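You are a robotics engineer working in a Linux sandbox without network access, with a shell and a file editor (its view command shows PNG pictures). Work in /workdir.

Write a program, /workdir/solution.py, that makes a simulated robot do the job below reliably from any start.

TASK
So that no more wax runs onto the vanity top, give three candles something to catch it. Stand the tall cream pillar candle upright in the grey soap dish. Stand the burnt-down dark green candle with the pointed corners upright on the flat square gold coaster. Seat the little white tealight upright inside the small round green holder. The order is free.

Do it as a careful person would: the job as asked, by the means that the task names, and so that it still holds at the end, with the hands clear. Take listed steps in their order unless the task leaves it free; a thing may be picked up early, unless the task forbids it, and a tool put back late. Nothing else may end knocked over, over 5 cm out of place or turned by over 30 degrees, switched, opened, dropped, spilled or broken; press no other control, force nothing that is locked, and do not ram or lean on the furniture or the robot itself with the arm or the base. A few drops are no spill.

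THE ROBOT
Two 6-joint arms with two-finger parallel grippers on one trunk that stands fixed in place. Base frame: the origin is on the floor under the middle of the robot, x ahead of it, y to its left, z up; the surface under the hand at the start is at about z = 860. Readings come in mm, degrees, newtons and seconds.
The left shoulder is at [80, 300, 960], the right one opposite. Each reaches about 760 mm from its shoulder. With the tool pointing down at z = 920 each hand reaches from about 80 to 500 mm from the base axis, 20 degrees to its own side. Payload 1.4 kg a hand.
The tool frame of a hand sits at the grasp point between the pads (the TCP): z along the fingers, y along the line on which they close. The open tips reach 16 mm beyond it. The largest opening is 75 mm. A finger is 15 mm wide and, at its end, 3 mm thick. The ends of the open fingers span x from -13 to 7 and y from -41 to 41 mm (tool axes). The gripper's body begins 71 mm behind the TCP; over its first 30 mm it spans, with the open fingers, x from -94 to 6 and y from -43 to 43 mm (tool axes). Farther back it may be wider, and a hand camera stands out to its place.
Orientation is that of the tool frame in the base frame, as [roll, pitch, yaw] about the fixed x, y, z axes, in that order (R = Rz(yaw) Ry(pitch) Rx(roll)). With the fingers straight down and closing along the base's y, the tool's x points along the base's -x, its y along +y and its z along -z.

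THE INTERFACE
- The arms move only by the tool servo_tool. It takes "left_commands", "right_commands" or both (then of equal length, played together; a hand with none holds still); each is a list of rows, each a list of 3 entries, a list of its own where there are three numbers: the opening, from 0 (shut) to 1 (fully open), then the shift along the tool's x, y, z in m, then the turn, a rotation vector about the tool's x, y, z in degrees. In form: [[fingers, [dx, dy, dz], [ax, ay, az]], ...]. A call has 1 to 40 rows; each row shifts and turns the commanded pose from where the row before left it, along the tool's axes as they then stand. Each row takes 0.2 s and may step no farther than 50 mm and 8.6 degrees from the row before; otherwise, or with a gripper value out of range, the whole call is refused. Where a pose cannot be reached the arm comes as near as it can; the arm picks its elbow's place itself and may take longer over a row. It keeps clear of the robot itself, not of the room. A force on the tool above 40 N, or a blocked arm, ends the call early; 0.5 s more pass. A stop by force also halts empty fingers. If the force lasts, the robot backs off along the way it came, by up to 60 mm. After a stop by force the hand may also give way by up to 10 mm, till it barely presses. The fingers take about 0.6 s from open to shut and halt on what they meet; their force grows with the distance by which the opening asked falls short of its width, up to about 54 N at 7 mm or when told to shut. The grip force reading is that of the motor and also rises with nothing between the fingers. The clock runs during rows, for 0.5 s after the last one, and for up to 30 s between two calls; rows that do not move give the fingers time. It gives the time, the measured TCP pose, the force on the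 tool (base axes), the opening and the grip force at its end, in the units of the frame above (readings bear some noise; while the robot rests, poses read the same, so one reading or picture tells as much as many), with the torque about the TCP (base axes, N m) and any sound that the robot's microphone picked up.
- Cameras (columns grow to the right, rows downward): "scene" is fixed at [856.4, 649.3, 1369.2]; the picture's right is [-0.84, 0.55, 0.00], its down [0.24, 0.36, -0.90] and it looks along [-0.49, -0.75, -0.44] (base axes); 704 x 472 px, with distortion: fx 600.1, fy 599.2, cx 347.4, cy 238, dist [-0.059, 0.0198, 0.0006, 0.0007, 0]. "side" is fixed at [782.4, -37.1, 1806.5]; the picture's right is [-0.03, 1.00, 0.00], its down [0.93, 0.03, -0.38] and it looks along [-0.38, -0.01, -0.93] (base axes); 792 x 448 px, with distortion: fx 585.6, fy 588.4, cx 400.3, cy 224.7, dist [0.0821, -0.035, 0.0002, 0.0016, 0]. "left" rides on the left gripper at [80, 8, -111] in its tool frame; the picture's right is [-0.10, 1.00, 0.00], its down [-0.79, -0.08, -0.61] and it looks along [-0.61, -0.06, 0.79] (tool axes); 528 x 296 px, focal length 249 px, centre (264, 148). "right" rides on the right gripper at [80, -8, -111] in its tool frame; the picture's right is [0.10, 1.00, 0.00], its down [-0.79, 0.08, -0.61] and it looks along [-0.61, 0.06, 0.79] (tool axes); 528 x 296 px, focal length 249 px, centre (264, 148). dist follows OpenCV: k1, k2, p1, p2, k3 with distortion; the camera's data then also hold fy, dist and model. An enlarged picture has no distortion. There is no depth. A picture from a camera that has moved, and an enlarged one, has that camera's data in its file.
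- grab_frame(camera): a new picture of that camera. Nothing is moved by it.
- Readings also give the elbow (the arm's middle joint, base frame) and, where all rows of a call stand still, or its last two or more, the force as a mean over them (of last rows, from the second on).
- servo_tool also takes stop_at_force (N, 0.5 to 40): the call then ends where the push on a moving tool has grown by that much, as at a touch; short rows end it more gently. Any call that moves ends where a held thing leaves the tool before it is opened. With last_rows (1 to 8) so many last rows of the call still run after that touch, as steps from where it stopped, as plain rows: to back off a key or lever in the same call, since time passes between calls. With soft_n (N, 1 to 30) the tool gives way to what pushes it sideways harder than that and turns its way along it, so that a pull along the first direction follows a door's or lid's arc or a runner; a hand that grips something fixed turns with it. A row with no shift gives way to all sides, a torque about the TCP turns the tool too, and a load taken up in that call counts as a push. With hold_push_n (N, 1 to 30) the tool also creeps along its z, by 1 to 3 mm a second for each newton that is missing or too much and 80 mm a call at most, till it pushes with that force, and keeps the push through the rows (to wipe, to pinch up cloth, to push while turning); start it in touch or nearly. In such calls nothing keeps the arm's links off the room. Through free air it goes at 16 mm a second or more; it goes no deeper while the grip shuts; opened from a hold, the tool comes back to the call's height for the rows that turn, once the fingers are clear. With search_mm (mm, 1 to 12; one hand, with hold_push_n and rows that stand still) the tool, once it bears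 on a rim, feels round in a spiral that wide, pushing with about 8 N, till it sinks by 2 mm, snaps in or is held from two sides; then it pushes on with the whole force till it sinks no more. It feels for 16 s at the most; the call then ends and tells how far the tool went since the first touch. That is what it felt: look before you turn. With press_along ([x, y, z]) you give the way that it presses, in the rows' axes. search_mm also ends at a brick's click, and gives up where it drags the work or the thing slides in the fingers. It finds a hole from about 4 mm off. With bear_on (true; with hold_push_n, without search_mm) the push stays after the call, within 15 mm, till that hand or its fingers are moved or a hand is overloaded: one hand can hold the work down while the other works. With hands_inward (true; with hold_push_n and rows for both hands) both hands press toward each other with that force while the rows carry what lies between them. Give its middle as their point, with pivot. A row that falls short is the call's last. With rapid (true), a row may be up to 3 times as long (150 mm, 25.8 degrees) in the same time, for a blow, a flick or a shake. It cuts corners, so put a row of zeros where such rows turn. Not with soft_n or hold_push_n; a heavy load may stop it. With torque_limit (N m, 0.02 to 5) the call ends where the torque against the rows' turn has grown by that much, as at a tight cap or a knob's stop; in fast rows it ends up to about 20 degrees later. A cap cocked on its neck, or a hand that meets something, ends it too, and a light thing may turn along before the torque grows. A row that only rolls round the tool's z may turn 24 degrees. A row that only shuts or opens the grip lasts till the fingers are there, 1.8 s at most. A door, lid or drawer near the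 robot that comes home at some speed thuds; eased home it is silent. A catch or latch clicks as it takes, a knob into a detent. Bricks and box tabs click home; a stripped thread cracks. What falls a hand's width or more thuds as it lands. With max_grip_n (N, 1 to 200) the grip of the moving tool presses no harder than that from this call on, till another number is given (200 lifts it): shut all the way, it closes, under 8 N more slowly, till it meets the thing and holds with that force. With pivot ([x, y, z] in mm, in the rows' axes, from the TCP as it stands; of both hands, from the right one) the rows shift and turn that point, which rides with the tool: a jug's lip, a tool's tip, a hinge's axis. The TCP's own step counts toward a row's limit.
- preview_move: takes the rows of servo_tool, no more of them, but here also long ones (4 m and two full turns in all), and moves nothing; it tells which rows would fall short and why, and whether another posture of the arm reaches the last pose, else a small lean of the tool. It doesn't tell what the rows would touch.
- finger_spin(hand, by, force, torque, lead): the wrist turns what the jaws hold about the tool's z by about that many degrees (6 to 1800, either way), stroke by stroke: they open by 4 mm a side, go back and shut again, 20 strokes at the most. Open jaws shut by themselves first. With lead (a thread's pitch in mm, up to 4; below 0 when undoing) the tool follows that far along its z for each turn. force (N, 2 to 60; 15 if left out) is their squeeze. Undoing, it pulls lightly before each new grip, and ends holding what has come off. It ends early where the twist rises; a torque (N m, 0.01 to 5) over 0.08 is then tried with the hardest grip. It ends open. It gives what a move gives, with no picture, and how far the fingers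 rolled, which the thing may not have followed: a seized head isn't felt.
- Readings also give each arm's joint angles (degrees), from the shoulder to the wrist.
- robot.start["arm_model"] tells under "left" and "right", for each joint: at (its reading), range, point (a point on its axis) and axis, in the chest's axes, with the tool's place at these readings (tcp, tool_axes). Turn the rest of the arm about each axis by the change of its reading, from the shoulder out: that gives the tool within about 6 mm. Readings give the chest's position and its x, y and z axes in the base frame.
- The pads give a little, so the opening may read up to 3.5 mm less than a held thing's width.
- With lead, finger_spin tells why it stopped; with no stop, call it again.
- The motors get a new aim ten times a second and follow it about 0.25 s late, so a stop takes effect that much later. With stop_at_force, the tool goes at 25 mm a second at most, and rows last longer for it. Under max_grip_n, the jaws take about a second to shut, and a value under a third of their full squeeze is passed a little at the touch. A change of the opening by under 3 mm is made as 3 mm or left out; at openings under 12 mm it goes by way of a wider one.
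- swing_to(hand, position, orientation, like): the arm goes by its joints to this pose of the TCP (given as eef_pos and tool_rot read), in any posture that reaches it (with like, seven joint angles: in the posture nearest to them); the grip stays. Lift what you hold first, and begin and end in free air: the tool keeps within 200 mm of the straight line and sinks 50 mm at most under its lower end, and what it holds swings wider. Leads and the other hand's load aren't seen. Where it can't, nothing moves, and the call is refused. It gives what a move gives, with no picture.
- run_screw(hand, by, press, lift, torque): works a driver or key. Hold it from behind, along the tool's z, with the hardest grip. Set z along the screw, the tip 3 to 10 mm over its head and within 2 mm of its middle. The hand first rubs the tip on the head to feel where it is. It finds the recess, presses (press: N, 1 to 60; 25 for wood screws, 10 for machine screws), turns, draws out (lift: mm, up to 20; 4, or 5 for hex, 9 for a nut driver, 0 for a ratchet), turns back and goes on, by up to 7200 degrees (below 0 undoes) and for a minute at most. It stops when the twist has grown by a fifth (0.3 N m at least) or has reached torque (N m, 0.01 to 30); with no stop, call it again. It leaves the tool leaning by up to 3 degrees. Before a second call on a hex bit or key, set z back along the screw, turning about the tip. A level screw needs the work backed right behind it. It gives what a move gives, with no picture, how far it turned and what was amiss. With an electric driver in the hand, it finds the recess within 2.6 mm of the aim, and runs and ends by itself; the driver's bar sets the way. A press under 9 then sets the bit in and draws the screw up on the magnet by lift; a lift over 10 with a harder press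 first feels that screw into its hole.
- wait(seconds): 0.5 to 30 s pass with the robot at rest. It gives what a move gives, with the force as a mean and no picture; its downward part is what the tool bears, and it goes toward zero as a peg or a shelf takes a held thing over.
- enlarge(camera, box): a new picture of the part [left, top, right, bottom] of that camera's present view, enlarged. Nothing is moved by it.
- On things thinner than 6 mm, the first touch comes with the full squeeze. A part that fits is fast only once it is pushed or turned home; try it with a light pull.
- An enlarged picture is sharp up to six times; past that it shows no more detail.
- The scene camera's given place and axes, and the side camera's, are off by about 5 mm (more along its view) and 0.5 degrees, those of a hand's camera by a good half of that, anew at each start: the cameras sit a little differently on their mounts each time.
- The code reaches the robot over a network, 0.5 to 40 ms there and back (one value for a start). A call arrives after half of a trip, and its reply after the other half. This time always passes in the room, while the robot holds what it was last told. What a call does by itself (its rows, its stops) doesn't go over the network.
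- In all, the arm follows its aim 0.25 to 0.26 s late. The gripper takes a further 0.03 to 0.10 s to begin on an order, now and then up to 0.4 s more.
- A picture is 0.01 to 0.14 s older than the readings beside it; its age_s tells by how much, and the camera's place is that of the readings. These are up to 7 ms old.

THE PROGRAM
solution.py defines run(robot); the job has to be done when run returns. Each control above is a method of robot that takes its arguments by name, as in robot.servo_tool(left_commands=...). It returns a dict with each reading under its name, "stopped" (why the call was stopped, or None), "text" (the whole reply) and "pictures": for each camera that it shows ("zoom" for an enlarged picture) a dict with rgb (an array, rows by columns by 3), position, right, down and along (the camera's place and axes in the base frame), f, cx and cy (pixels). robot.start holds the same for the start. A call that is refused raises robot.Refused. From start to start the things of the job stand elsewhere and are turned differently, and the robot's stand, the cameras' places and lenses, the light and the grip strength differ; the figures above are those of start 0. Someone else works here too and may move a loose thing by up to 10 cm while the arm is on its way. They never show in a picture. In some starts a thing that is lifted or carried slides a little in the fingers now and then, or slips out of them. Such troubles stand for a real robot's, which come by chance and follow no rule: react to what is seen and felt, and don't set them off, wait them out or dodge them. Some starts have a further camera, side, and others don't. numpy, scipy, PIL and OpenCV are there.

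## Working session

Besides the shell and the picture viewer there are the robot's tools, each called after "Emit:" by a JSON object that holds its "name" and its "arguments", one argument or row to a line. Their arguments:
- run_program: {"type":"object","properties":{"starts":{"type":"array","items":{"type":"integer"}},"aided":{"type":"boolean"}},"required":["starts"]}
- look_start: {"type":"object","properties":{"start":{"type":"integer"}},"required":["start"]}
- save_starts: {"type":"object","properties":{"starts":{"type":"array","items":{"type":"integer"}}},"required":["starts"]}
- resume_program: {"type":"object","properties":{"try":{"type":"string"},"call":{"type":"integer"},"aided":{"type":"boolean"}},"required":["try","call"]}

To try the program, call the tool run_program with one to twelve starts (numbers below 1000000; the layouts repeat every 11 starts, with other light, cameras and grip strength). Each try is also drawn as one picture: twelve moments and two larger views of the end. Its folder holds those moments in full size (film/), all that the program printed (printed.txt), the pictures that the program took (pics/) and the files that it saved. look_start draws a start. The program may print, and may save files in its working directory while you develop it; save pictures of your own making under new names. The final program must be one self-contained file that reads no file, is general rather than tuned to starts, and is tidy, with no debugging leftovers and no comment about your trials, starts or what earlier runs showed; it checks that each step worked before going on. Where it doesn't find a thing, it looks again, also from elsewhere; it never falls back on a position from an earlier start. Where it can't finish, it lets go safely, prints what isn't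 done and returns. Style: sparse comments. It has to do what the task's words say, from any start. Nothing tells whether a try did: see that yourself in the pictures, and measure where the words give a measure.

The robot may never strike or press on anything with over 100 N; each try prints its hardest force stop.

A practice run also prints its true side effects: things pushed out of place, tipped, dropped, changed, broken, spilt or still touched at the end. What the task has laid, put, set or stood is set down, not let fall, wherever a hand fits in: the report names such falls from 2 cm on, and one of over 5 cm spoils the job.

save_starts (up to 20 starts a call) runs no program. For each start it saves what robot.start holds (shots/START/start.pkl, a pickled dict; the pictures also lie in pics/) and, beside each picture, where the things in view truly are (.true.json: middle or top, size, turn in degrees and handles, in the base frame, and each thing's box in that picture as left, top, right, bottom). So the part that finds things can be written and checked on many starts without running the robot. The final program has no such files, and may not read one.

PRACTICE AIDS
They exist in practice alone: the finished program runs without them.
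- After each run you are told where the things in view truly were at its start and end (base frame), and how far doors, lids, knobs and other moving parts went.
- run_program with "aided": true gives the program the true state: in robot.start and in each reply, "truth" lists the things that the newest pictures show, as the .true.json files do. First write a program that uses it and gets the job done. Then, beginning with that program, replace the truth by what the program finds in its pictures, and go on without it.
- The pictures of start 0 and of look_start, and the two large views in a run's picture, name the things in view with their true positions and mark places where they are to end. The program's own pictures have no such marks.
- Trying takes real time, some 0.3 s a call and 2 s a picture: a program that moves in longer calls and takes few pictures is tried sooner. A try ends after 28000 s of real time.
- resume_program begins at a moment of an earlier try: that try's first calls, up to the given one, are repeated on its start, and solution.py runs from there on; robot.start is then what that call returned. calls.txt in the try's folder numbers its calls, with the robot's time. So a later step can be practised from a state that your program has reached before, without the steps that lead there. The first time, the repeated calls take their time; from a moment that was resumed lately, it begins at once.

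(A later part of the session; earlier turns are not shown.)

```bash
cd /workdir; cat src/a_vision.py
```

```text
"""Stand three candles in their catchers.

Known shapes are fitted to outlines in the pictures. One Kalman filter holds the poses of the
things, the cameras and the hands, so that each look also corrects the arms' readings.
Lengths are in mm, angles in degrees; poses are 4 x 4 matrices.
"""
import itertools
from collections import namedtuple

import cv2
import numpy as np
from scipy.spatial import ConvexHull, KDTree

TABLE = 860.0
AREA = np.array([[240.0, -450.0], [790.0, 520.0]])
HANDS = ("left", "right")
HAND_SIGHT = 520
UP = np.array([0.0, 0.0, 1.0])
norm = np.linalg.norm


# ---------------------------------------------------------------- geometry

def rot(vector):
    return cv2.Rodrigues(np.radians(np.asarray(vector, float)))[0]


def turn_of(R):
    return np.degrees(cv2.Rodrigues(np.ascontiguousarray(R[:3, :3]))[0].ravel())


def frame(R, p):
    T = np.eye(4)
    T[:3, :3], T[:3, 3] = R, p
    return T


def inverse(T):
    return frame(T[:3, :3].T, -T[:3, :3].T @ T[:3, 3])


def apply(T, points):
    return points @ T[:3, :3].T + T[:3, 3]


def nudge(T, step):
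    """Turn a pose about its own origin by step[:3] and shift it by step[3:], in its parent's axes."""
    return frame(rot(step[:3]) @ T[:3, :3], T[:3, 3] + step[3:])


def step_between(A, B):
    return np.r_[turn_of(B[:3, :3] @ A[:3, :3].T), B[:3, 3] - A[:3, 3]]


def shifted(T, shift):
    return frame(T[:3, :3], T[:3, 3] + shift)


def lean_of(T):
    return np.degrees(np.arccos(np.clip(T[2, 2], -1, 1)))


def heading(vector):
    return np.degrees(np.arctan2(vector[1], vector[0]))


def wrap(angle, period=360):
    return (angle + period / 2) % period - period / 2


def tool_pose(reply, hand):
    roll, pitch, yaw = reply[hand + "_tool_rot"]
    return frame(rot([0, 0, yaw]) @ rot([0, pitch, 0]) @ rot([roll, 0, 0]), reply[hand + "_eef_pos"])


def camera_pose(picture):
    u, _, vt = np.linalg.svd(np.array([picture[k] for k in ("right", "down", "along")], float).T)
    return frame(u @ vt, picture["position"])


# ---------------------------------------------------------------- shapes

def ring(a, b, corner, z, n=12):
    """Points round a level rectangle of half sides a and b with rounded corners."""
    arcs = []
    for k, (sx, sy) in enumerate([(1, 1), (-1, 1), (-1, -1), (1, -1)]):
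        t = np.radians(90 * k + np.linspace(0, 90, n + 1))
        arcs.append(np.c_[sx * (a - corner) + corner * np.cos(t),
                          sy * (b - corner) + corner * np.sin(t), np.full(n + 1, z)])
    return np.vstack(arcs)


def circle(radius, z, n=12):
    return ring(radius, radius, radius, z, n)


def box(xs, ys, zs):
    return np.array(list(itertools.product(xs, ys, zs)), float)


def wall(*rings):
    """Convex pieces of the hollow body that lies between these rings."""
    loops = np.stack(rings, 1)
    return [np.vstack(pair) for pair in zip(loops, np.roll(loops, -1, 0)) if norm(pair[0] - pair[1]) > 1]


def burnt_candle():
    """A square body with wax run down one face and a pointed horn at each corner."""
    parts = [np.vstack([ring(29.2, 29, 6, 0.6, 3), ring(29.4, 29.1, 6, 12, 3), ring(27.3, 27.6, 1.8, 24.2, 3)]),
             np.vstack([box((-9.3, 13.9), (-31.7,), (0.6, 12.5)), box((-9.3, 13.9), (-27,), (0.6, 22.5))])]
    for sides, foot, waist, radius, tip, height in (((1, 1), (12, 18.1), (20.7, 18.7), 6.6, (20.3, 18.2), 46.2),
                                                    ((-1, 1), (16.7, 13), (19.3, 19.9), 6.5, (18.5, 18.2), 53.7),
                                                    ((-1, -1), (22.6, 19.1), (19.6, 18.1), 8, (19, 18.4), 62.9),
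                                                    ((1, -1), (10.8, 13.1), (20.3, 19.9), 3.9, (21.5, 20), 40.1)):
        half = np.array(foot) / 2
        parts.append(np.vstack([ring(*half, 2, 23.7, 2) + [*(27.7 - half), 0],
                                circle(radius, (23.7 + height) / 2, 2) + [*waist, 0],
                                circle(2.2, height - 2, 2) + [*tip, 0],
                                circle(0.8, height, 2) + [*tip, 0]]) * [*sides, 1])
    return [part + [0, 1.3, 0] for part in parts]


class Shape:
    """Convex parts whose outlines show in a picture, merged or one on another, and solids that hide things.

    colour gives the log-odds that a pixel is this thing's, as a quadratic in the picture's tones.
    period is the turn after which it looks the same (0: round); slack is the model's error.
    """

    def __init__(self, parts, colour, period=0, slack=0.3, solids=None, merged=True):
        self.parts, self.colour, self.period, self.slack, self.merged = parts, colour, period, slack, merged
        self.solids = parts if solids is None else solids
        self.planes = [ConvexHull(s).equations for s in self.solids]
        self.own_planes = [ConvexHull(p).equations for p in parts] if len(parts) > 1 else []
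        self.points = np.vstack(self.solids)
        self.radius = norm(self.points[:, :2], axis=1).max()
        self.height = self.points[:, 2].max()
        seen = np.vstack(parts)
        self.middle = (seen.min(0) + seen.max(0)) / 2

    def squeezed(self, axis, share):
        squeeze = np.eye(3) - share * np.outer(axis, axis)
        return Shape([p @ squeeze for p in self.parts], self.colour, self.period, self.slack,
                     [s @ squeeze for s in self.solids])


def fingers(gap):
    tip = np.vstack([box((-5.7, 6.7), (0, 2.7), (15.7,)), box((-25.4, 6.7), (0, 7.4), (-11.4,))])
    root = np.vstack([tip[4:], box((-80, 6.4), (6, 26), (-55,))])
    parts = [(p + [0, gap / 2, 0]) * [1, side, 1] for side in (1, -1) for p in (tip, root)]
    body = box((-94, 12), (-70, 70), (-55, -101))
    return Shape(parts, (-7.7, -9.5, -0.8, 9.9, -5.5, -0.6, -0.8, -5.2, -0.8, -3.4), solids=parts + [body])


SHAPES = {
    "pillar candle": Shape(
        [np.vstack([circle(33.2, 0), circle(34.1, 1), circle(34.1, 114.1), circle(33, 115.3)])],
        (-7.3, 0.9, -12.3, 11.4, -0.6, 1.4, 1.7, -5.1, 5.5, -3.6),
        solids=[np.vstack([circle(34, 0, 4), circle(34, 115.5, 4)])]),
    "soap dish": Shape(
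        [np.vstack([ring(62.2, 44.6, 25, 23.4), ring(62, 44.4, 25, 23)]),
         np.vstack([ring(53.9, 36.5, 24.5, 2.6), ring(59.3, 40.8, 25, 14)])],
        (-8.4, -9.9, 2.1, 11.5, -4.3, 0.1, 3.7, -8.6, 1.3, -2.7), period=180, slack=0.5, merged=False,
        solids=wall(ring(53, 35, 22.7, 0, 2), ring(62.3, 44.8, 25, 23.5, 2), ring(59, 41.5, 22, 23.5, 2))),
    "green candle": Shape(
        burnt_candle(),
        (-5.2, -20.6, 2.1, 11.0, -11.4, 2.4, 10.7, -0.5, -1.2, -4.2), period=360, slack=0.7),
    "coaster": Shape(
        [box((-32, 32), (-32, 32), (2,))],
        (-5.2, 17.2, 0.8, -0.4, 0.0, 1.2, 0.7, -11.0, 3.4, -3.5), period=90,
        solids=[box((-32, 32), (-32, 32), (0, 2))]),
    "tealight": Shape(
        [circle(19, 16)],
        (-10.8, -1.0, -0.3, 10.4, 0.7, 2.4, 1.8, -6.0, 0.6, -2.3),
        solids=[np.vstack([circle(19, 0, 4), circle(19, 16, 4)])]),
    "holder": Shape(
        [np.vstack([circle(28.5, 1.4), circle(29, 2.4), circle(30, 26)])],
        (-8.2, -2.8, 13.4, 7.2, -4.7, -2.7, 5.6, -5.4, 0.9, -3.3), slack=0.4,
        solids=wall(circle(29, 0, 3), circle(29.9, 26, 3), circle(22.3, 26, 3), circle(22, 0, 3))),
}


def ray_hits(eye, points, planes, limit):
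    """Whether the rays from eye enter a convex solid before limit times their way to the points."""
    start = planes[:, :3] @ eye + planes[:, 3]
    rate = (points - eye) @ planes[:, :3].T
    t = -start / np.where(abs(rate) < 1e-9, 1e-9, rate)
    enter = np.where(rate < 0, t, 0).max(1)
    return enter < np.minimum(np.where(rate >= 0, t, np.inf).min(1), limit)


# ---------------------------------------------------------------- pictures

def sample(image, pixels):
    grid = (pixels.reshape(-1, pixels.shape[-2], 2) - 0.5).astype(np.float32)
    values = cv2.remap(image, grid, None, cv2.INTER_LINEAR, borderMode=cv2.BORDER_REPLICATE)
    return values.reshape(pixels.shape[:-1] + image.shape[2:])


class View:
    """One picture with its lens. Points are given in the camera's axes."""

    def __init__(self, camera, picture):
        self.camera = camera
        self.focal = np.array([picture["f"], picture.get("fy", picture["f"])], float)
        self.centre = np.array([picture["cx"], picture["cy"]], float)
        self.distortion = picture.get("dist", (0, 0, 0, 0, 0))
        rgb = np.asarray(picture["rgb"], np.float32)
        self.size = np.array(rgb.shape[1::-1])
        self.rgb = cv2.GaussianBlur(rgb, (0, 0), 0.8)
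        red, green, blue = np.moveaxis(np.log(self.rgb + 8), 2, 0)
        tones = np.dstack([green, green - red, blue - (red + green) / 2])
        olive = (tones[..., 2] < -0.33) & (abs(tones[..., 1]) < 0.25) & (green < 5.2)
        # Tones are brightness, greenness and blueness against the top's; clipped white has no cast.
        self.tones = tones - (np.median(tones[olive], 0) if olive.mean() > 0.03 else (4.8, -0.02, -0.48))
        self.tones[self.rgb.min(2) > 240] = 0.7, 0.02, 0.46

    def pixels(self, points):
        x, y = np.moveaxis(np.clip(points[..., :2] / np.maximum(points[..., 2:], 1), -3, 3), -1, 0)
        k1, k2, p1, p2, _ = self.distortion
        r2 = x * x + y * y
        k = 1 + k1 * np.minimum(r2, 1) + k2 * np.minimum(r2, 1) ** 2
        bent = np.stack([x * k + 2 * p1 * x * y + p2 * (r2 + 2 * x * x),
                         y * k + 2 * p2 * x * y + p1 * (r2 + 2 * y * y)], -1)
        return bent * self.focal + self.centre

    def shows(self, pixels, margin=3):
        return ((pixels > margin) & (pixels < self.size - margin)).all(-1)

    def likeness(self, shape):
        terms = itertools.combinations_with_replacement([1, *np.moveaxis(self.tones * (1, 10, 5), 2, 0)], 2)
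        odds = sum(weight * a * b for weight, (a, b) in zip(shape.colour, terms))
        return (0.5 + 0.5 * np.tanh(odds / 2)).astype(np.float32)

    def bare(self, points):
        """Which points have nothing but the top itself round them in the picture."""
        plain = (abs(self.tones + (0.1, 0, 0)) < (0.7, 0.1, 0.17)).all(2).astype(np.float32)
        pixels = self.pixels(points)
        return self.shows(pixels) & (points[:, 2] > 0) & (sample(cv2.blur(plain, (7, 7)), pixels) > 0.85)

    def outline(self, shape, pose, count):
        """Points on the shape's outline, in its own axes, and their outward normals in the picture."""
        eye = inverse(pose)[:3, 3]
        points, normals = [], []
        for index, part in enumerate(shape.parts):
            flat = self.pixels(apply(pose, part))
            order = cv2.convexHull(flat.astype(np.float32), returnPoints=False)[:, 0]
            corners = part[order]
            sides = np.roll(flat[order], -1, 0) - flat[order]
            lengths = norm(sides, axis=1) + 1e-9
            ends = np.cumsum(lengths)
            if index == 0:
                spacing = ends[-1] / count
            along = np.arange(spacing / 2, ends[-1], spacing)
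            k = np.searchsorted(ends, along)
            share = 1 - (ends[k] - along) / lengths[k]
            on = corners[k] + share[:, None] * (np.roll(corners, -1, 0)[k] - corners[k])
            out = sides[k, ::-1] * [1, -1] / lengths[k, None]
            beside = on + np.c_[out, np.zeros(len(k))] @ pose[:3, :3] * 0.3
            free = np.ones(len(k), bool)
            for other, planes in enumerate(shape.own_planes):
                if other != index:
                    free &= ~ray_hits(eye, beside, planes, np.inf if shape.merged else 1)
            points.append(on[free])
            normals.append(out[free])
        return np.vstack(points), np.vstack(normals)

    def edges(self, like, pixels, normals, reach, scale):
        """The most likely edge along each normal: its offset in pixels, and how clear it is (0 to 1)."""
        offsets = np.linspace(-reach, reach, 2 * int(max(12, 1.5 * reach)) + 1)
        n = normals[:, None]
        line = pixels[:, None] + offsets[:, None] * n
        half, side = max(0.7, 0.25 * scale), max(2.0, 0.8 * scale)
        inner, outer = sample(self.rgb, line - half * n), sample(self.rgb, line + half * n)
        jump = norm(inner - outer, axis=-1)
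        contrast = jump / ((inner + outer).mean(-1) / 2 + 40)
        fits = (0.1 + sample(like, line - side * n)) * (1.15 - sample(like, line + side * n))
        peak = np.zeros_like(jump, bool)
        peak[:, 1:-1] = (jump[:, 1:-1] > jump[:, :-2]) & (jump[:, 1:-1] >= jump[:, 2:])
        score = peak * np.sqrt(np.minimum(contrast, 0.5)) * fits * np.exp(-0.5 * (offsets / reach) ** 2)
        rows, k = np.arange(len(line)), score.argmax(1).clip(1, len(offsets) - 2)
        a, b, c = jump[rows, k - 1], jump[rows, k], jump[rows, k + 1]
        fine = np.clip((c - a) / (2 * np.maximum(2 * b - a - c, 1e-6)), -0.5, 0.5)
        clear = peak[rows, k] * np.clip(contrast[rows, k] / 0.06 - 0.5, 0, 1) * np.minimum(1, 7 * fits[rows, k])
        return offsets[k] + fine * (offsets[1] - offsets[0]), clear


# ---------------------------------------------------------------- estimation

# Spreads of a pose: turn about x, y, z, then shift along them.
STANDING = np.array([0.15, 0.15, 20, 25, 25, 0.25])
MOVED = np.array([0, 0, 90, 80, 80, 0])
SET_DOWN = np.array([4, 4, 6, 10, 10, 3])
GRIPPED = np.array([1.5, 1.5, 2, 1.5, 1, 1.5])
SLID = np.array([3, 10, 3, 10, 1.5, 10])
ASTRAY = np.array([1.5, 1.5, 1.5, 8, 8, 8])
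YIELD = np.array([0.25, 0.25, 0.25, 0.6, 0.6, 0.6])
BLUR = np.array([0.3, 0.3, 0.4, 0.3, 0.3, 0.3])
NONE = np.zeros(6)

Match = namedtuple("Match", "names step points normals targets weights scale quality cover colour")


class Belief:
    """Poses with one joint covariance. A hand's pose is the error of its reading, in the tool's axes."""

    def __init__(self, names):
        self.slot = {name: 6 * k + np.arange(6) for k, name in enumerate(names)}
        self.cov = np.zeros((6 * len(names),) * 2)
        self.pose, self.parent, self.reading, self.slopes, self.mount = {}, {}, {}, {}, {}
        self.shapes = dict(SHAPES)

    def put(self, name, pose, spread, parent=None):
        self.cov[self.slot[name], :] = self.cov[:, self.slot[name]] = 0
        self.pose[name], self.parent[name] = pose, parent
        self.loosen(name, spread)

    def loosen(self, name, spread):
        self.cov[self.slot[name], self.slot[name]] += np.square(spread)

    def read(self, hand, pose, slopes):
        """Take in a hand's reading; slopes tell how errors of its six joints displace the tool there."""
        step = step_between(self.reading.get(hand, pose), pose)
        change, joints = slopes - self.slopes.get(hand, 0), hand + " joints"
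        spread = np.eye(len(self.cov))
        spread[np.ix_(self.slot[hand], self.slot[joints])] = change
        self.cov = spread @ self.cov @ spread.T
        self.pose[hand] = nudge(self.pose[hand], change @ step_between(np.eye(4), self.pose[joints]))
        self.loosen(hand, np.sqrt(norm(step[:3]) / 30 + norm(step[3:]) / 200) * np.repeat([0.5, 2.0], 3))
        self.reading[hand], self.slopes[hand] = pose, slopes

    def world(self, name, steps=None):
        pose = self.pose[name]
        if steps and name in steps:
            step = steps[name].copy()
            if name in SHAPES and not SHAPES[name].period:
                step[:3] -= pose[:3, 2] * (step[:3] @ pose[:3, 2])
            pose = nudge(pose, step)
        if name in self.reading:
            return self.reading[name] @ pose
        return self.world(self.parent[name], steps) @ pose if self.parent[name] else pose

    def eye(self, camera, steps=None):
        return self.world(camera, steps) @ self.mount.get(camera, np.eye(4))

    def seen_from(self, camera, names, step=NONE):
        """The pose of names[0] in the camera's axes, once the names are nudged by step."""
        steps = dict(zip(names, step.reshape(-1, 6)))
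        return inverse(self.eye(camera, steps)) @ self.world(names[0], steps)

    def prior(self, names, loose, spread):
        """The covariance of these poses as one picture shows them, with one of them loosened."""
        index = np.concatenate([self.slot[name] for name in names])
        more = [np.square(spread) * (name == loose) + np.square(BLUR) * (name == names[0]) for name in names]
        return self.cov[np.ix_(index, index)] + np.diag(np.concatenate(more))

    def hidden(self, name, camera, points):
        """Which points, in the camera's axes, lie behind another thing or a hand."""
        eye = self.eye(camera)
        out = np.zeros(len(points), bool)
        for other, shape in self.shapes.items():
            if other != name and other in self.pose:
                local = inverse(self.world(other)) @ eye
                ends = apply(local, points)
                limit = 1 - 2 / norm(points, axis=1)
                for planes in shape.planes:
                    out |= ray_hits(local[:3, 3], ends, planes, limit)
        return out

    def solve(self, view, match, prior, step, rounds, softness=None):
        """Gauss-Newton steps on matched edges; gives the step, its covariance and the cost."""
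        def offsets(s):
            pose = self.seen_from(view.camera, match.names, s)
            return ((view.pixels(apply(pose, match.points)) - match.targets) * match.normals).sum(1)

        slack = self.shapes[match.names[0]].slack * match.scale
        sigma = np.hypot(0.6 * slack, 0.3)
        # The last unknown is the outline's common offset, by which blur and model errors swell it.
        stiffness = np.linalg.inv(np.pad(prior, (0, 1)) + np.diag(np.r_[0 * step, (0.5 * sigma) ** 2]))
        x = np.r_[step, 0]
        for _ in range(rounds):
            now = offsets(x[:-1])
            slope = np.array([(offsets(x[:-1] + e) - now) / 1e-3 for e in np.eye(len(step)) * 1e-3]
                             + [np.ones(len(now))]).T
            now = now + x[-1]
            weights = match.weights / sigma ** 2 / (1 + (now / (softness or 1.5 * sigma)) ** 2)
            cov = np.linalg.inv(stiffness + slope.T @ (slope * weights[:, None]))
            x = x - cov @ (stiffness @ x + slope.T @ (weights * now))
        cost = x @ stiffness @ x + match.weights @ ((offsets(x[:-1]) + x[-1]) / sigma).clip(-6, 6) ** 2
        return x[:-1], cov[:-1, :-1], cost

    def match(self, name, view, like, start, freedom):
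        """Draw the shape's outline onto the edges, beginning at the step start."""
        shape = self.shapes[name]
        names = list(dict.fromkeys(filter(None, (name, self.parent[name], view.camera))))
        prior = self.prior(names, name, freedom)
        step = np.pad(start, (0, len(prior) - len(start)))
        for reach in (6, 4.2, 3, 1.8, 1.2, 0.9, None):
            pose = self.seen_from(view.camera, names, step)
            if apply(pose, np.vstack(shape.parts))[:, 2].min() < 20:
                return None
            scale = view.focal[0] / apply(pose, shape.middle)[2]
            tolerance = np.hypot(1.3 * shape.slack * scale, 0.6)
            span = max(reach * scale, 2 * tolerance) if reach else 4 * tolerance
            points, normals = view.outline(shape, pose, 80)
            total = len(points)
            pixels = view.pixels(apply(pose, points))
            visible = view.shows(pixels) & ~self.hidden(name, view.camera, apply(pose, points))
            if name not in SHAPES:
                visible &= points[:, 2] > -45
            if visible.sum() < 0.25 * total:
                return None
            points, normals, pixels = points[visible], normals[visible], pixels[visible]
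            offsets, clear = view.edges(like, pixels, normals, span, scale)
            colour = sample(like, pixels - max(2.5, 2.5 * scale) * normals).mean()
            good = clear * (abs(offsets) < tolerance)
            match = Match(names, step, points, normals, pixels + offsets[:, None] * normals,
                          (clear if reach else clear * (abs(offsets) < 2 * tolerance)) * 14 / total,
                          scale, good.mean(), len(points) / total, colour)
            if reach:
                step = self.solve(view, match, prior, step, 2, 0.3 * span)[0]
        return match

    def explain(self, view, match):
        """What to loosen so that a match fits: nothing, a hand's pose, or the thing's."""
        name = match.names[0]
        options = [(0, None, NONE), (25, name, SLID if self.parent[name] else MOVED)]
        options += [(10, hand, ASTRAY) for hand in HANDS if hand in match.names]
        costs = [odds + self.solve(view, match, self.prior(match.names, loose, spread), match.step, 5, 1e3)[2]
                 for odds, loose, spread in options]
        return options[np.argmin(costs)][1:]

    def absorb(self, view, match, loose=None, spread=NONE):
        prior = self.prior(match.names, loose, spread)
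        step = self.solve(view, match, prior, match.step, 5, 1e3)[0]
        step, cov, _ = self.solve(view, match, prior, step, 2)
        if loose:
            self.loosen(loose, spread)
        gain = self.cov[:, np.concatenate([self.slot[name] for name in match.names])] @ np.linalg.inv(prior)
        self.cov = self.cov - gain @ (prior - cov) @ gain.T
        self.cov = (self.cov + self.cov.T) / 2
        change = gain @ step
        self.pose = {name: nudge(pose, change[self.slot[name]]) for name, pose in self.pose.items()}

    def covered(self, name, view):
        """A mask of the pixels that the hands and what they hold take up."""
        mask = np.zeros(view.size[::-1], np.float32)
        for other, shape in self.shapes.items():
            if other != name and self.parent.get(other):
                pose = inverse(self.eye(view.camera)) @ self.world(other)
                for solid in shape.solids:
                    if apply(pose, solid)[:, 2].min() > 0:
                        hull = cv2.convexHull(view.pixels(apply(pose, solid)).astype(np.float32))
                        cv2.fillConvexPoly(mask, hull.astype(np.int32), 1)
        return mask

    def scan(self, name, view, like, area, rotations, height, count):
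        """The poses over an area of the top at which the shape's outline best parts its colour from others."""
        shape, to_camera = self.shapes[name], inverse(self.eye(view.camera))
        free = 1 - self.covered(name, view)

        def best_near(centre, R, pitch):
            spots = box(np.arange(-6, 7) * pitch, np.arange(-6, 7) * pitch, (0,)) + centre
            middles = apply(to_camera, spots + R @ shape.middle)
            keep = view.shows(view.pixels(middles), -20) & (middles[:, 2] > shape.radius + 40)
            keep &= ((spots[:, :2] >= area[0]) & (spots[:, :2] <= area[1])).all(1)
            if not keep.any():
                return -1, None
            spots, gap = spots[keep], max(2.0, 0.8 * pitch * view.focal[0] / middles[keep, 2].mean())
            points, normals = view.outline(shape, to_camera @ frame(R, spots.mean(0)), 32)
            pixels = view.pixels(apply(to_camera, spots[:, None] + points @ R.T))
            inner, outer = pixels - gap * normals, pixels + gap * normals
            weights = view.shows(pixels) * sample(free, inner) * sample(free, outer)
            core = sample(like, 0.6 * pixels + 0.4 * pixels.mean(1, keepdims=True))
            gains = 0.7 * sample(like, inner) + 0.3 * core - sample(like, outer)
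            scores = (weights * gains).sum(1) / np.maximum(weights.sum(1), 0.6 * len(points))
            return scores.max(), frame(R, spots[scores.argmax()])

        def distinct(found, most):
            poses = []
            for score, pose in sorted(found, key=lambda f: -f[0]):
                if score > 0.1 and len(poses) < most and all(
                        norm(s[3:]) > 15 or norm(s[:3]) > 40 for s in (step_between(pose, p) for p in poses)):
                    poses.append(pose)
            return poses

        pitch = 3 + shape.radius / 12
        tiles = itertools.product(*(np.arange(a + 6 * pitch, b + 6 * pitch, 13 * pitch) for a, b in area.T))
        rough = distinct([best_near((x, y, height), rotations[0], pitch) for x, y in tiles], count)
        return distinct([best_near(pose[:3, 3], R, 0.45 * pitch) for pose in rough for R in rotations], count)
```

```bash
cd /workdir; sed -n 1,400p src/b_robot.py
```

```text
class Eyes:
    """Takes pictures and keeps the belief up to date with them."""

    def __init__(self, robot):
        pictures = robot.start["pictures"]
        self.robot = robot
        self.lenses = {camera: View(camera, picture) for camera, picture in pictures.items()}
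        self.fixed = [camera for camera in pictures if camera not in HANDS]
        self.belief = Belief([*SHAPES, *self.fixed, *(h + part for h in HANDS for part in ("", " fingers", " joints"))])
        for camera in self.fixed:
            self.belief.put(camera, camera_pose(pictures[camera]), [0.5, 0.5, 0.5, 7, 7, 7])
        for hand in HANDS:
            self.belief.put(hand, np.eye(4), [1, 1, 1, 4, 4, 4])
            self.belief.put(hand + " joints", np.eye(4), [1, 1, 1, 2, 2, 2])
            self.belief.put(hand + " fingers", np.eye(4), [0.4, 0.4, 0.4, 2.5, 2, 4], hand)
            self.belief.mount[hand] = inverse(tool_pose(robot.start, hand)) @ camera_pose(pictures[hand])

    def take(self, camera, corners=None):
        if corners is None:
            picture = self.robot.grab_frame(camera=camera)["pictures"][camera]
        else:
            picture = self.robot.enlarge(camera=camera, box=corners)["pictures"]["zoom"]
        if camera in HANDS:
            self.belief.reading[camera] = camera_pose(picture) @ inverse(self.belief.mount[camera])
        return View(camera, picture)

    def distance(self, name, camera):
        return norm(self.belief.seen_from(camera, [name])[:3, 3])

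    def in_sight(self, name, camera):
        """The pixels of a thing's expected outline, if enough of it should show."""
        lens, shape, pose = self.lenses[camera], self.belief.shapes[name], self.belief.seen_from(camera, [name])
        if apply(pose, shape.points)[:, 2].min() < 20:
            return None
        points = apply(pose, lens.outline(shape, pose, 40)[0])
        pixels = lens.pixels(points)
        visible = lens.shows(pixels) & ~self.belief.hidden(name, camera, points)
        return pixels if visible.mean() > 0.35 else None

    def take_of(self, camera, outlines):
        """A picture of these outlines, enlarged as far as is useful."""
        size, pixels = self.lenses[camera].size, np.vstack(outlines)
        low, high = pixels.min(0).clip(0), np.minimum(pixels.max(0), size)
        share = max(((high - low + 60) / size).max(), 0.25)
        if share > 0.7:
            return self.take(camera)
        corner = np.clip((low + high - share * size) / 2, 0, size * (1 - share))
        return self.take(camera, [int(v) for v in (*corner, *(corner + share * size))])

    def guesses(self, name, view, like):
        """Batches of steps from which to match a thing, ever farther from the expected pose."""
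        belief, shape = self.belief, self.belief.shapes[name]
        pose, parent = belief.pose[name], belief.parent[name]
        yield [NONE]
        if parent:
            yield [np.r_[0, 0, 0, -belief.world(parent)[2, :3] * depth] for depth in (-6, 8, 16, 26)]
            return
        turns = sorted(np.arange(-shape.period / 2, shape.period / 2, 15), key=abs) or [0]
        # A hand's camera may be higher or lower than it reads.
        for rise in (0, 12, -12, 24, -24) if view.camera in HANDS else (0,):
            poses = belief.scan(name, view, like, pose[:2, 3] + [[-55], [55]],
                                [rot(UP * t) @ pose[:3, :3] for t in (turns[:1] if rise else turns)],
                                pose[2, 3] + rise, 2 if rise else 2 + shape.period // 120)
            yield [step_between(pose, other) for other in poses]

    def best_match(self, name, view, expected):
        belief = self.belief
        like = view.likeness(belief.shapes[name])
        freedom = SLID if belief.parent[name] else MOVED + ASTRAY * (view.camera in HANDS)

        def match_from(start):
            match = belief.match(name, view, like, start, freedom)
            # Edges alone will do for a thing where it is expected, as it may lie in shadow.
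            if match and not (expected and norm(match.step[3:6]) < 8):
                return match._replace(quality=match.quality * min(1, match.colour / 0.5))
            return match

        def merit(match):
            change = norm(match.step[:3]) / 400 + norm(match.step[3:6]) / 400
            return match.quality * min(1, match.cover + 0.5) - min(change, 0.1)

        best = None
        for starts in self.guesses(name, view, like):
            best = max(filter(None, [best, *map(match_from, starts)]), key=merit, default=None)
            if best and best.quality > 0.8:
                return best
        if best and best.quality > 0.4:
            axes = (belief.pose[name] @ inverse(belief.seen_from(view.camera, [name])))[:3, :2].T
            starts = [best.step + np.pad(shift, (3, len(best.step) - 6)) for shift in (*4 * axes, *-4 * axes)]
            best = max(filter(None, [best, *map(match_from, starts)]), key=merit)
        return best

    def locate(self, name, view, expected=True, least=0.55):
        match = self.best_match(name, view, expected)
        if not match or match.quality < least or match.quality * match.cover < 0.25:
            return False
        loose, spread = self.belief.explain(view, match)
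        # It takes a clear match to overturn what was believed; shadows cut false rims out of a held tealight.
        needed = 0.85 if name == "tealight" and self.belief.parent[name] else 0.95 - 0.3 * match.cover
        if (loose or not expected) and match.quality < needed:
            return False
        self.belief.absorb(view, match, loose, spread)
        return True

    def find_fingers(self, hand):
        """Measure how the hand's camera sits relative to its fingers."""
        name, view = hand + " fingers", self.take(hand)
        match = self.belief.match(name, view, view.likeness(self.belief.shapes[name]), NONE, NONE)
        if match and match.quality > 0.5:
            self.belief.absorb(view, match)

    def look(self, names, cameras=None, least=0.55):
        """Update these things from the cameras that should see them; gives those that were seen."""
        names, seen = [name for name in names if name in self.belief.pose], set()
        for name in names:
            self.belief.loosen(name, 0.1 * SLID if self.belief.parent[name] else 0.005 * MOVED)
        for camera in cameras or [*self.fixed, *HANDS]:
            near = sorted((self.distance(name, camera), name) for name in names)
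            outlines = {name: self.in_sight(name, camera) for distance, name in near
                        if camera in self.fixed or distance < HAND_SIGHT - 70 * (name in seen)}
            outlines = {name: pixels for name, pixels in outlines.items() if pixels is not None}
            if outlines:
                view = self.take_of(camera, list(outlines.values()))
                seen.update(name for name in outlines if self.locate(name, view, True, least))
        return seen

    def search(self, name, view, everywhere):
        """Look for a thing in a whole picture, and confirm it in an enlarged one."""
        belief, shape = self.belief, SHAPES[name]
        area = AREA if everywhere else belief.pose[name][:2, 3] + [[-130], [130]]
        before = dict(belief.pose), belief.cov.copy()
        like = view.likeness(shape)
        rotations = [rot(UP * t) for t in np.arange(0, shape.period or 1, 15)]
        candidates = []
        for pose in belief.scan(name, view, like, area, rotations, TABLE, 5):
            belief.put(name, pose, STANDING)
            near = view.camera in self.fixed or self.distance(name, view.camera) < HAND_SIGHT
            match = near and belief.match(name, view, like, NONE, MOVED)
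            if match and match.quality > 0.35 and match.colour > 0.3:
                candidates.append((match.quality, nudge(pose, match.step[:6])))
        for _, pose in sorted(candidates, key=lambda c: -c[0])[:2]:
            belief.put(name, pose, STANDING)
            outline = self.in_sight(name, view.camera)
            if outline is not None and self.locate(name, self.take_of(view.camera, [outline]), False):
                return True
        belief.pose, belief.cov = before
        return False

    def clutter(self):
        """Spots taken up by things that are no part of the job: no camera sees the bare top through them."""
        xs = np.arange(250, 860, 10)
        spots = box(xs, np.arange(-650, 700, 10), (TABLE + 18,))
        free = [self.take(camera).bare(apply(inverse(self.belief.eye(camera)), spots)) for camera in self.lenses]
        free += [norm(spots - self.belief.world(name)[:3, 3], axis=1) < shape.radius + 25
                 for name, shape in SHAPES.items() if name in self.belief.pose]
        free = np.any(free, 0).reshape(len(xs), -1)
        past_edge = np.maximum.accumulate(free, 0)
        taken = cv2.morphologyEx(np.uint8(past_edge & ~free), cv2.MORPH_OPEN, np.ones((3, 3), np.uint8))
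        return spots[taken.ravel() > 0]


# ---------------------------------------------------------------- arms

class Trouble(Exception):
    pass


def tool_axes(azimuth, tilt):
    """Fingers closing level, pointing tilt away from straight down toward the azimuth."""
    return rot([0, 0, azimuth]) @ rot([0, -tilt, 0]) @ np.diag([-1.0, 1.0, -1.0])


def upright(point, yaw):
    return frame(rot(UP * yaw), point)


def drawn_back(pose, back, up):
    ahead = np.cross(pose[:3, 1], UP)
    return shifted(pose, up * UP - back * ahead / norm(ahead))


def between(A, B, share):
    return nudge(A, share * step_between(A, B))


def legs(A, B, length):
    count = int(norm(B[:3, 3] - A[:3, 3]) / length) + 1
    return [between(A, B, (k + 1) / count) for k in range(count)]


FRICTION = np.array([0.15, 0.7, 0.25, 0.15, 0.25, 0.1])
SOFTNESS = np.array([0.057, 0.057, 0.03, 0.32, 0.32, 0.32])
MOST_SAG = np.array([5, 5, 5, 8, 8, 8])


class Arm:
    """Moves the true grasp point. Each command leads the soft joints by their sag and their friction."""

    def __init__(self, robot, belief, hand):
        self.robot, self.belief, self.hand = robot, belief, hand
        self.model = {key: np.array(value) for key, value in robot.start["arm_model"][hand].items()}
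        self.side = 1 if hand == "left" else -1
        self.base = np.array([60.0, 300.0 * self.side, 960.0])
        self.command = tool_pose(robot.start, hand)
        self.opening, self.load, self.sag = 1.0, None, NONE
        self.note(robot.start)

    def slopes(self, angles):
        """How the tool turns and shifts, in its own axes, for a degree of each driven joint."""
        model, link, hinges = self.model, np.eye(4), []
        for point, axis, turn in zip(model["point"], model["axis"], angles - model["at"]):
            hinges.append((apply(link, point), link[:3, :3] @ axis))
            link = link @ frame(rot(axis * turn), point - rot(axis * turn) @ point)
        tool = link @ frame(model["tool_axes"].T, model["tcp"])
        R, tcp = tool[:3, :3], tool[:3, 3]
        return np.array([np.r_[axis @ R, np.radians(np.cross(axis, tcp - point)) @ R]
                         for point, axis in hinges[:2] + hinges[3:]]).T

    def note(self, reply):
        self.gap, self.squeeze = reply[self.hand + "_finger_gap"], reply[self.hand + "_finger_force"]
        self.angles = np.array(reply[self.hand + "_joint angles"])
        self.resting = reply[self.hand + "_contact_force"][2] > 12
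        self.belief.read(self.hand, tool_pose(reply, self.hand), self.slopes(self.angles))
        self.belief.shapes[self.hand + " fingers"] = fingers(max(self.gap, 0))

    def pose(self):
        return self.belief.world(self.hand + " fingers")

    def reading_at(self, pose):
        return pose @ inverse(self.belief.pose[self.hand] @ self.belief.pose[self.hand + " fingers"])

    def azimuth_to(self, point):
        return heading(point - self.base)

    def stretch(self, pose):
        """How far the shoulder and elbow have to span for this pose; infinite where it is out of reach."""
        pose = self.reading_at(pose)
        wrist = apply(pose, np.array([-43.3, 0, -166.4])) - self.base
        out = np.r_[wrist[:2], 0] / norm(wrist[:2])
        pitch = np.arctan2(pose[:3, 2] @ out, -pose[2, 2])
        ahead, above = norm(wrist[:2]) - 20 - 74 * np.sin(pitch), wrist[2] + 74 * np.cos(pitch)
        span = np.hypot(ahead, above)
        if not 150 < span < 512 or abs(wrap(heading(pose[:3, 1]) - 90 - heading(out))) > 85:
            return np.inf
        forearm = np.arctan2(above, ahead) - np.arccos((252.2 ** 2 + span ** 2 - 264 ** 2) / (2 * 252.2 * span))
        return span if abs(np.degrees(forearm - pitch) + 76) < 83 else np.inf

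    def rates(self):
        """The slopes in the base's axes."""
        return np.kron(np.eye(2), self.belief.reading[self.hand][:3, :3]) @ self.belief.slopes[self.hand]

    def joint_turns(self, reading):
        """The joints' way to this reading; damped, since an almost straight elbow turns far for little."""
        weights = np.repeat([5, 1], 3)
        rates = self.rates() * weights[:, None]
        way = step_between(self.belief.reading[self.hand], reading) * weights
        return np.linalg.solve(rates.T @ rates + 0.25 * np.eye(6), rates.T @ way)

    def send(self, rows, command, **options):
        before, lag = self.angles, step_between(self.belief.reading[self.hand], self.command)
        rest = [[self.opening, [0, 0, 0], [0, 0, 0]]] * 2
        reply = self.robot.servo_tool(**{self.hand + "_commands": rows + rest}, **options)
        self.note(reply)
        if reply["stopped"]:
            self.command = self.belief.reading[self.hand]
            raise Trouble(f"the {self.hand} arm stopped: {reply['stopped']}")
        if "out of reach" in reply["text"]:
            # The robot has cut the command short, and goes on from there.
            self.command = nudge(self.belief.reading[self.hand], lag)
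            return
        self.command = command
        # A joint that has moved lags by its sag and its friction; one that has stuck, by less.
        lag, moved = self.joint_turns(command), np.delete(self.angles - before, 2)
        sag = np.where(abs(moved) > 0.25, lag - FRICTION * np.sign(moved),
                       self.sag.clip(lag - FRICTION, lag + FRICTION))
        sag = 0.3 * self.sag + 0.7 * sag
        self.sag = sag / max(1, (abs(sag) / MOST_SAG).max())

    def move(self, pose, pace):
        wanted = self.reading_at(pose)
        lead = self.sag + FRICTION * (self.joint_turns(wanted) / 0.2).clip(-1, 1)
        command = nudge(wanted, self.rates() @ lead)
        step = step_between(self.command, command)
        count = min(int(max(norm(step[3:]) / pace, norm(step[:3]) / min(6, pace / 2))) + 1, 38)
        axes = [between(self.command, command, k / count)[:3, :3] for k in range(count)]
        self.send([[self.opening, (step[3:] @ R / count / 1000).tolist(), (step[:3] @ R / count).tolist()]
                   for R in axes], command)

    def follow(self, pose, pace, leg=40):
        for end in legs(self.pose(), pose, leg):
            self.move(end, pace)

    def bear(self, newtons):
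        """Expect the sag that this weight causes."""
        self.sag = newtons * SOFTNESS * self.rates()[5]

    def settle(self, pose, level, vertical, tries=6):
        for _ in range(tries):
            miss = step_between(self.pose(), pose)
            if norm(miss[3:5]) < level and abs(miss[5]) < vertical and norm(miss[:3]) < max(1, level / 2):
                return
            self.move(pose, 4)
            if self.resting:
                self.bear(0)
                self.move(shifted(self.pose(), UP * 5), 4)
                raise Trouble(f"the {self.hand} hand bears on something")

    def arrive(self, pose, level, vertical, tries=6):
        self.settle(pose, level, vertical, tries)
        if norm(step_between(self.pose(), pose)[3:]) > 6 + vertical:
            raise Trouble(f"the {self.hand} hand falls short of its aim")

    def set_gap(self, gap, **options):
        self.opening = gap / 75
        self.send([[self.opening, [0, 0, 0], [0, 0, 0]]], self.command, **options)

    def balls(self, gap):
        """The hand as balls [x, y, z, radius] in the tool's axes."""
        half = gap / 2
        points = np.vstack([box((-6, 7), (-half - 3, half + 3), (16,)),
                            box((-25, 7), (-half - 7, half + 7), (-11,)),
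                            box((-50, 7), (-half - 16, half + 16), (-33,)),
                            box((-80, -37, 6), (-half - 26, half + 26), (-55,)),
                            box((-94, -44, 6), (-60, -30, 0, 30, 60), (-71, -101, -150))])
        camera = np.array([[80, 8 * self.side, -111, 18], [45, 4 * self.side, -111, 10]])
        return np.vstack([np.c_[points, np.zeros(len(points))], camera])


# ---------------------------------------------------------------- the job

Job = namedtuple("Job", "candle catcher floor width weight opening force tilts back rise lift play")
JOBS = [
    Job("pillar candle", "soap dish", floor=9, width=68, weight=3.7, opening=75, force=200, tilts=range(33, 76, 3),
        back=80, rise=15, lift=60, play=(18, 7)),
    Job("green candle", "coaster", floor=2, width=58, weight=0.9, opening=75, force=40, tilts=range(30, 63, 2),
        back=60, rise=55, lift=36, play=(6, 6)),
    Job("tealight", "holder", floor=8, width=38, weight=0.2, opening=58, force=15, tilts=range(15, 52, 3),
        back=25, rise=55, lift=45, play=(6, 6)),
]


class Worker:
    def __init__(self, robot):
        self.eyes = Eyes(robot)
        self.belief = self.eyes.belief
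        self.arms = [Arm(robot, self.belief, hand) for hand in HANDS]
        self.troubles = (Trouble, robot.Refused)
        self.lost = set(SHAPES)
        self.failed = []
        self.clutter = None

    def place_of(self, name):
        return self.belief.world(name)[:3, 3]

    def yaw_of(self, name):
        return heading(self.belief.world(name)[:3, 0])

    # ---- room to move

    def clearance(self, arm, pose, gap, skip=()):
        """The least distance from the hand and its load, at this pose, to the things on the top."""
        balls = arm.balls(gap)
        if arm.load:
            points = apply(self.grip_of(arm), SHAPES[arm.load].points)
            balls = np.vstack([balls, np.c_[points, np.zeros(len(points))]])
        points, least = apply(pose, balls[:, :3]), np.inf
        for name, shape in SHAPES.items():
            if name in self.belief.pose and name != arm.load and name not in skip:
                x, y, z = apply(inverse(self.belief.world(name)), points).T
                apart = np.hypot((np.hypot(x, y) - shape.radius).clip(0), (z - shape.height).clip(0))
                least = min(least, (apart - balls[:, 3]).min())
        return least

    @staticmethod
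    def camera_at(pose):
        return apply(pose, np.array([80, 0, -111]))

    def route(self, arm, goal, margin):
        """The lowest way to the goal, over or round what stands between."""
        start = arm.pose()
        across = np.cross(UP, goal[:3, 3] - start[:3, 3])
        across /= norm(across) + 1e-9
        options = itertools.product(range(0, 200, 10), (0, 45, -45, 90, -90) if arm.load else (0,))
        best, most = [goal], -np.inf
        for lift, detour in sorted(options, key=lambda o: o[0] + abs(o[1]) / 4):
            level = min(start[2, 3], goal[2, 3]) + lift
            a, b = (shifted(end, UP * max(0, level - end[2, 3])) for end in (start, goal))
            way = [a, shifted(between(a, b, 0.5), across * detour), b] if detour else [a, b]
            poses = [between(p, q, t) for p, q in zip(way, way[1:]) for t in np.linspace(0, 1, 16)]
            if max(map(arm.stretch, poses[1:])) < np.inf:
                room = min(self.clearance(arm, pose, arm.gap) for pose in poses)
                if room > most + 0.5:
                    best, most = way + [goal], room
                if room > margin:
                    break
        return [q for p, q in zip([start] + best, best) if norm(step_between(p, q)) > 1]

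    def travel(self, arm, goal):
```

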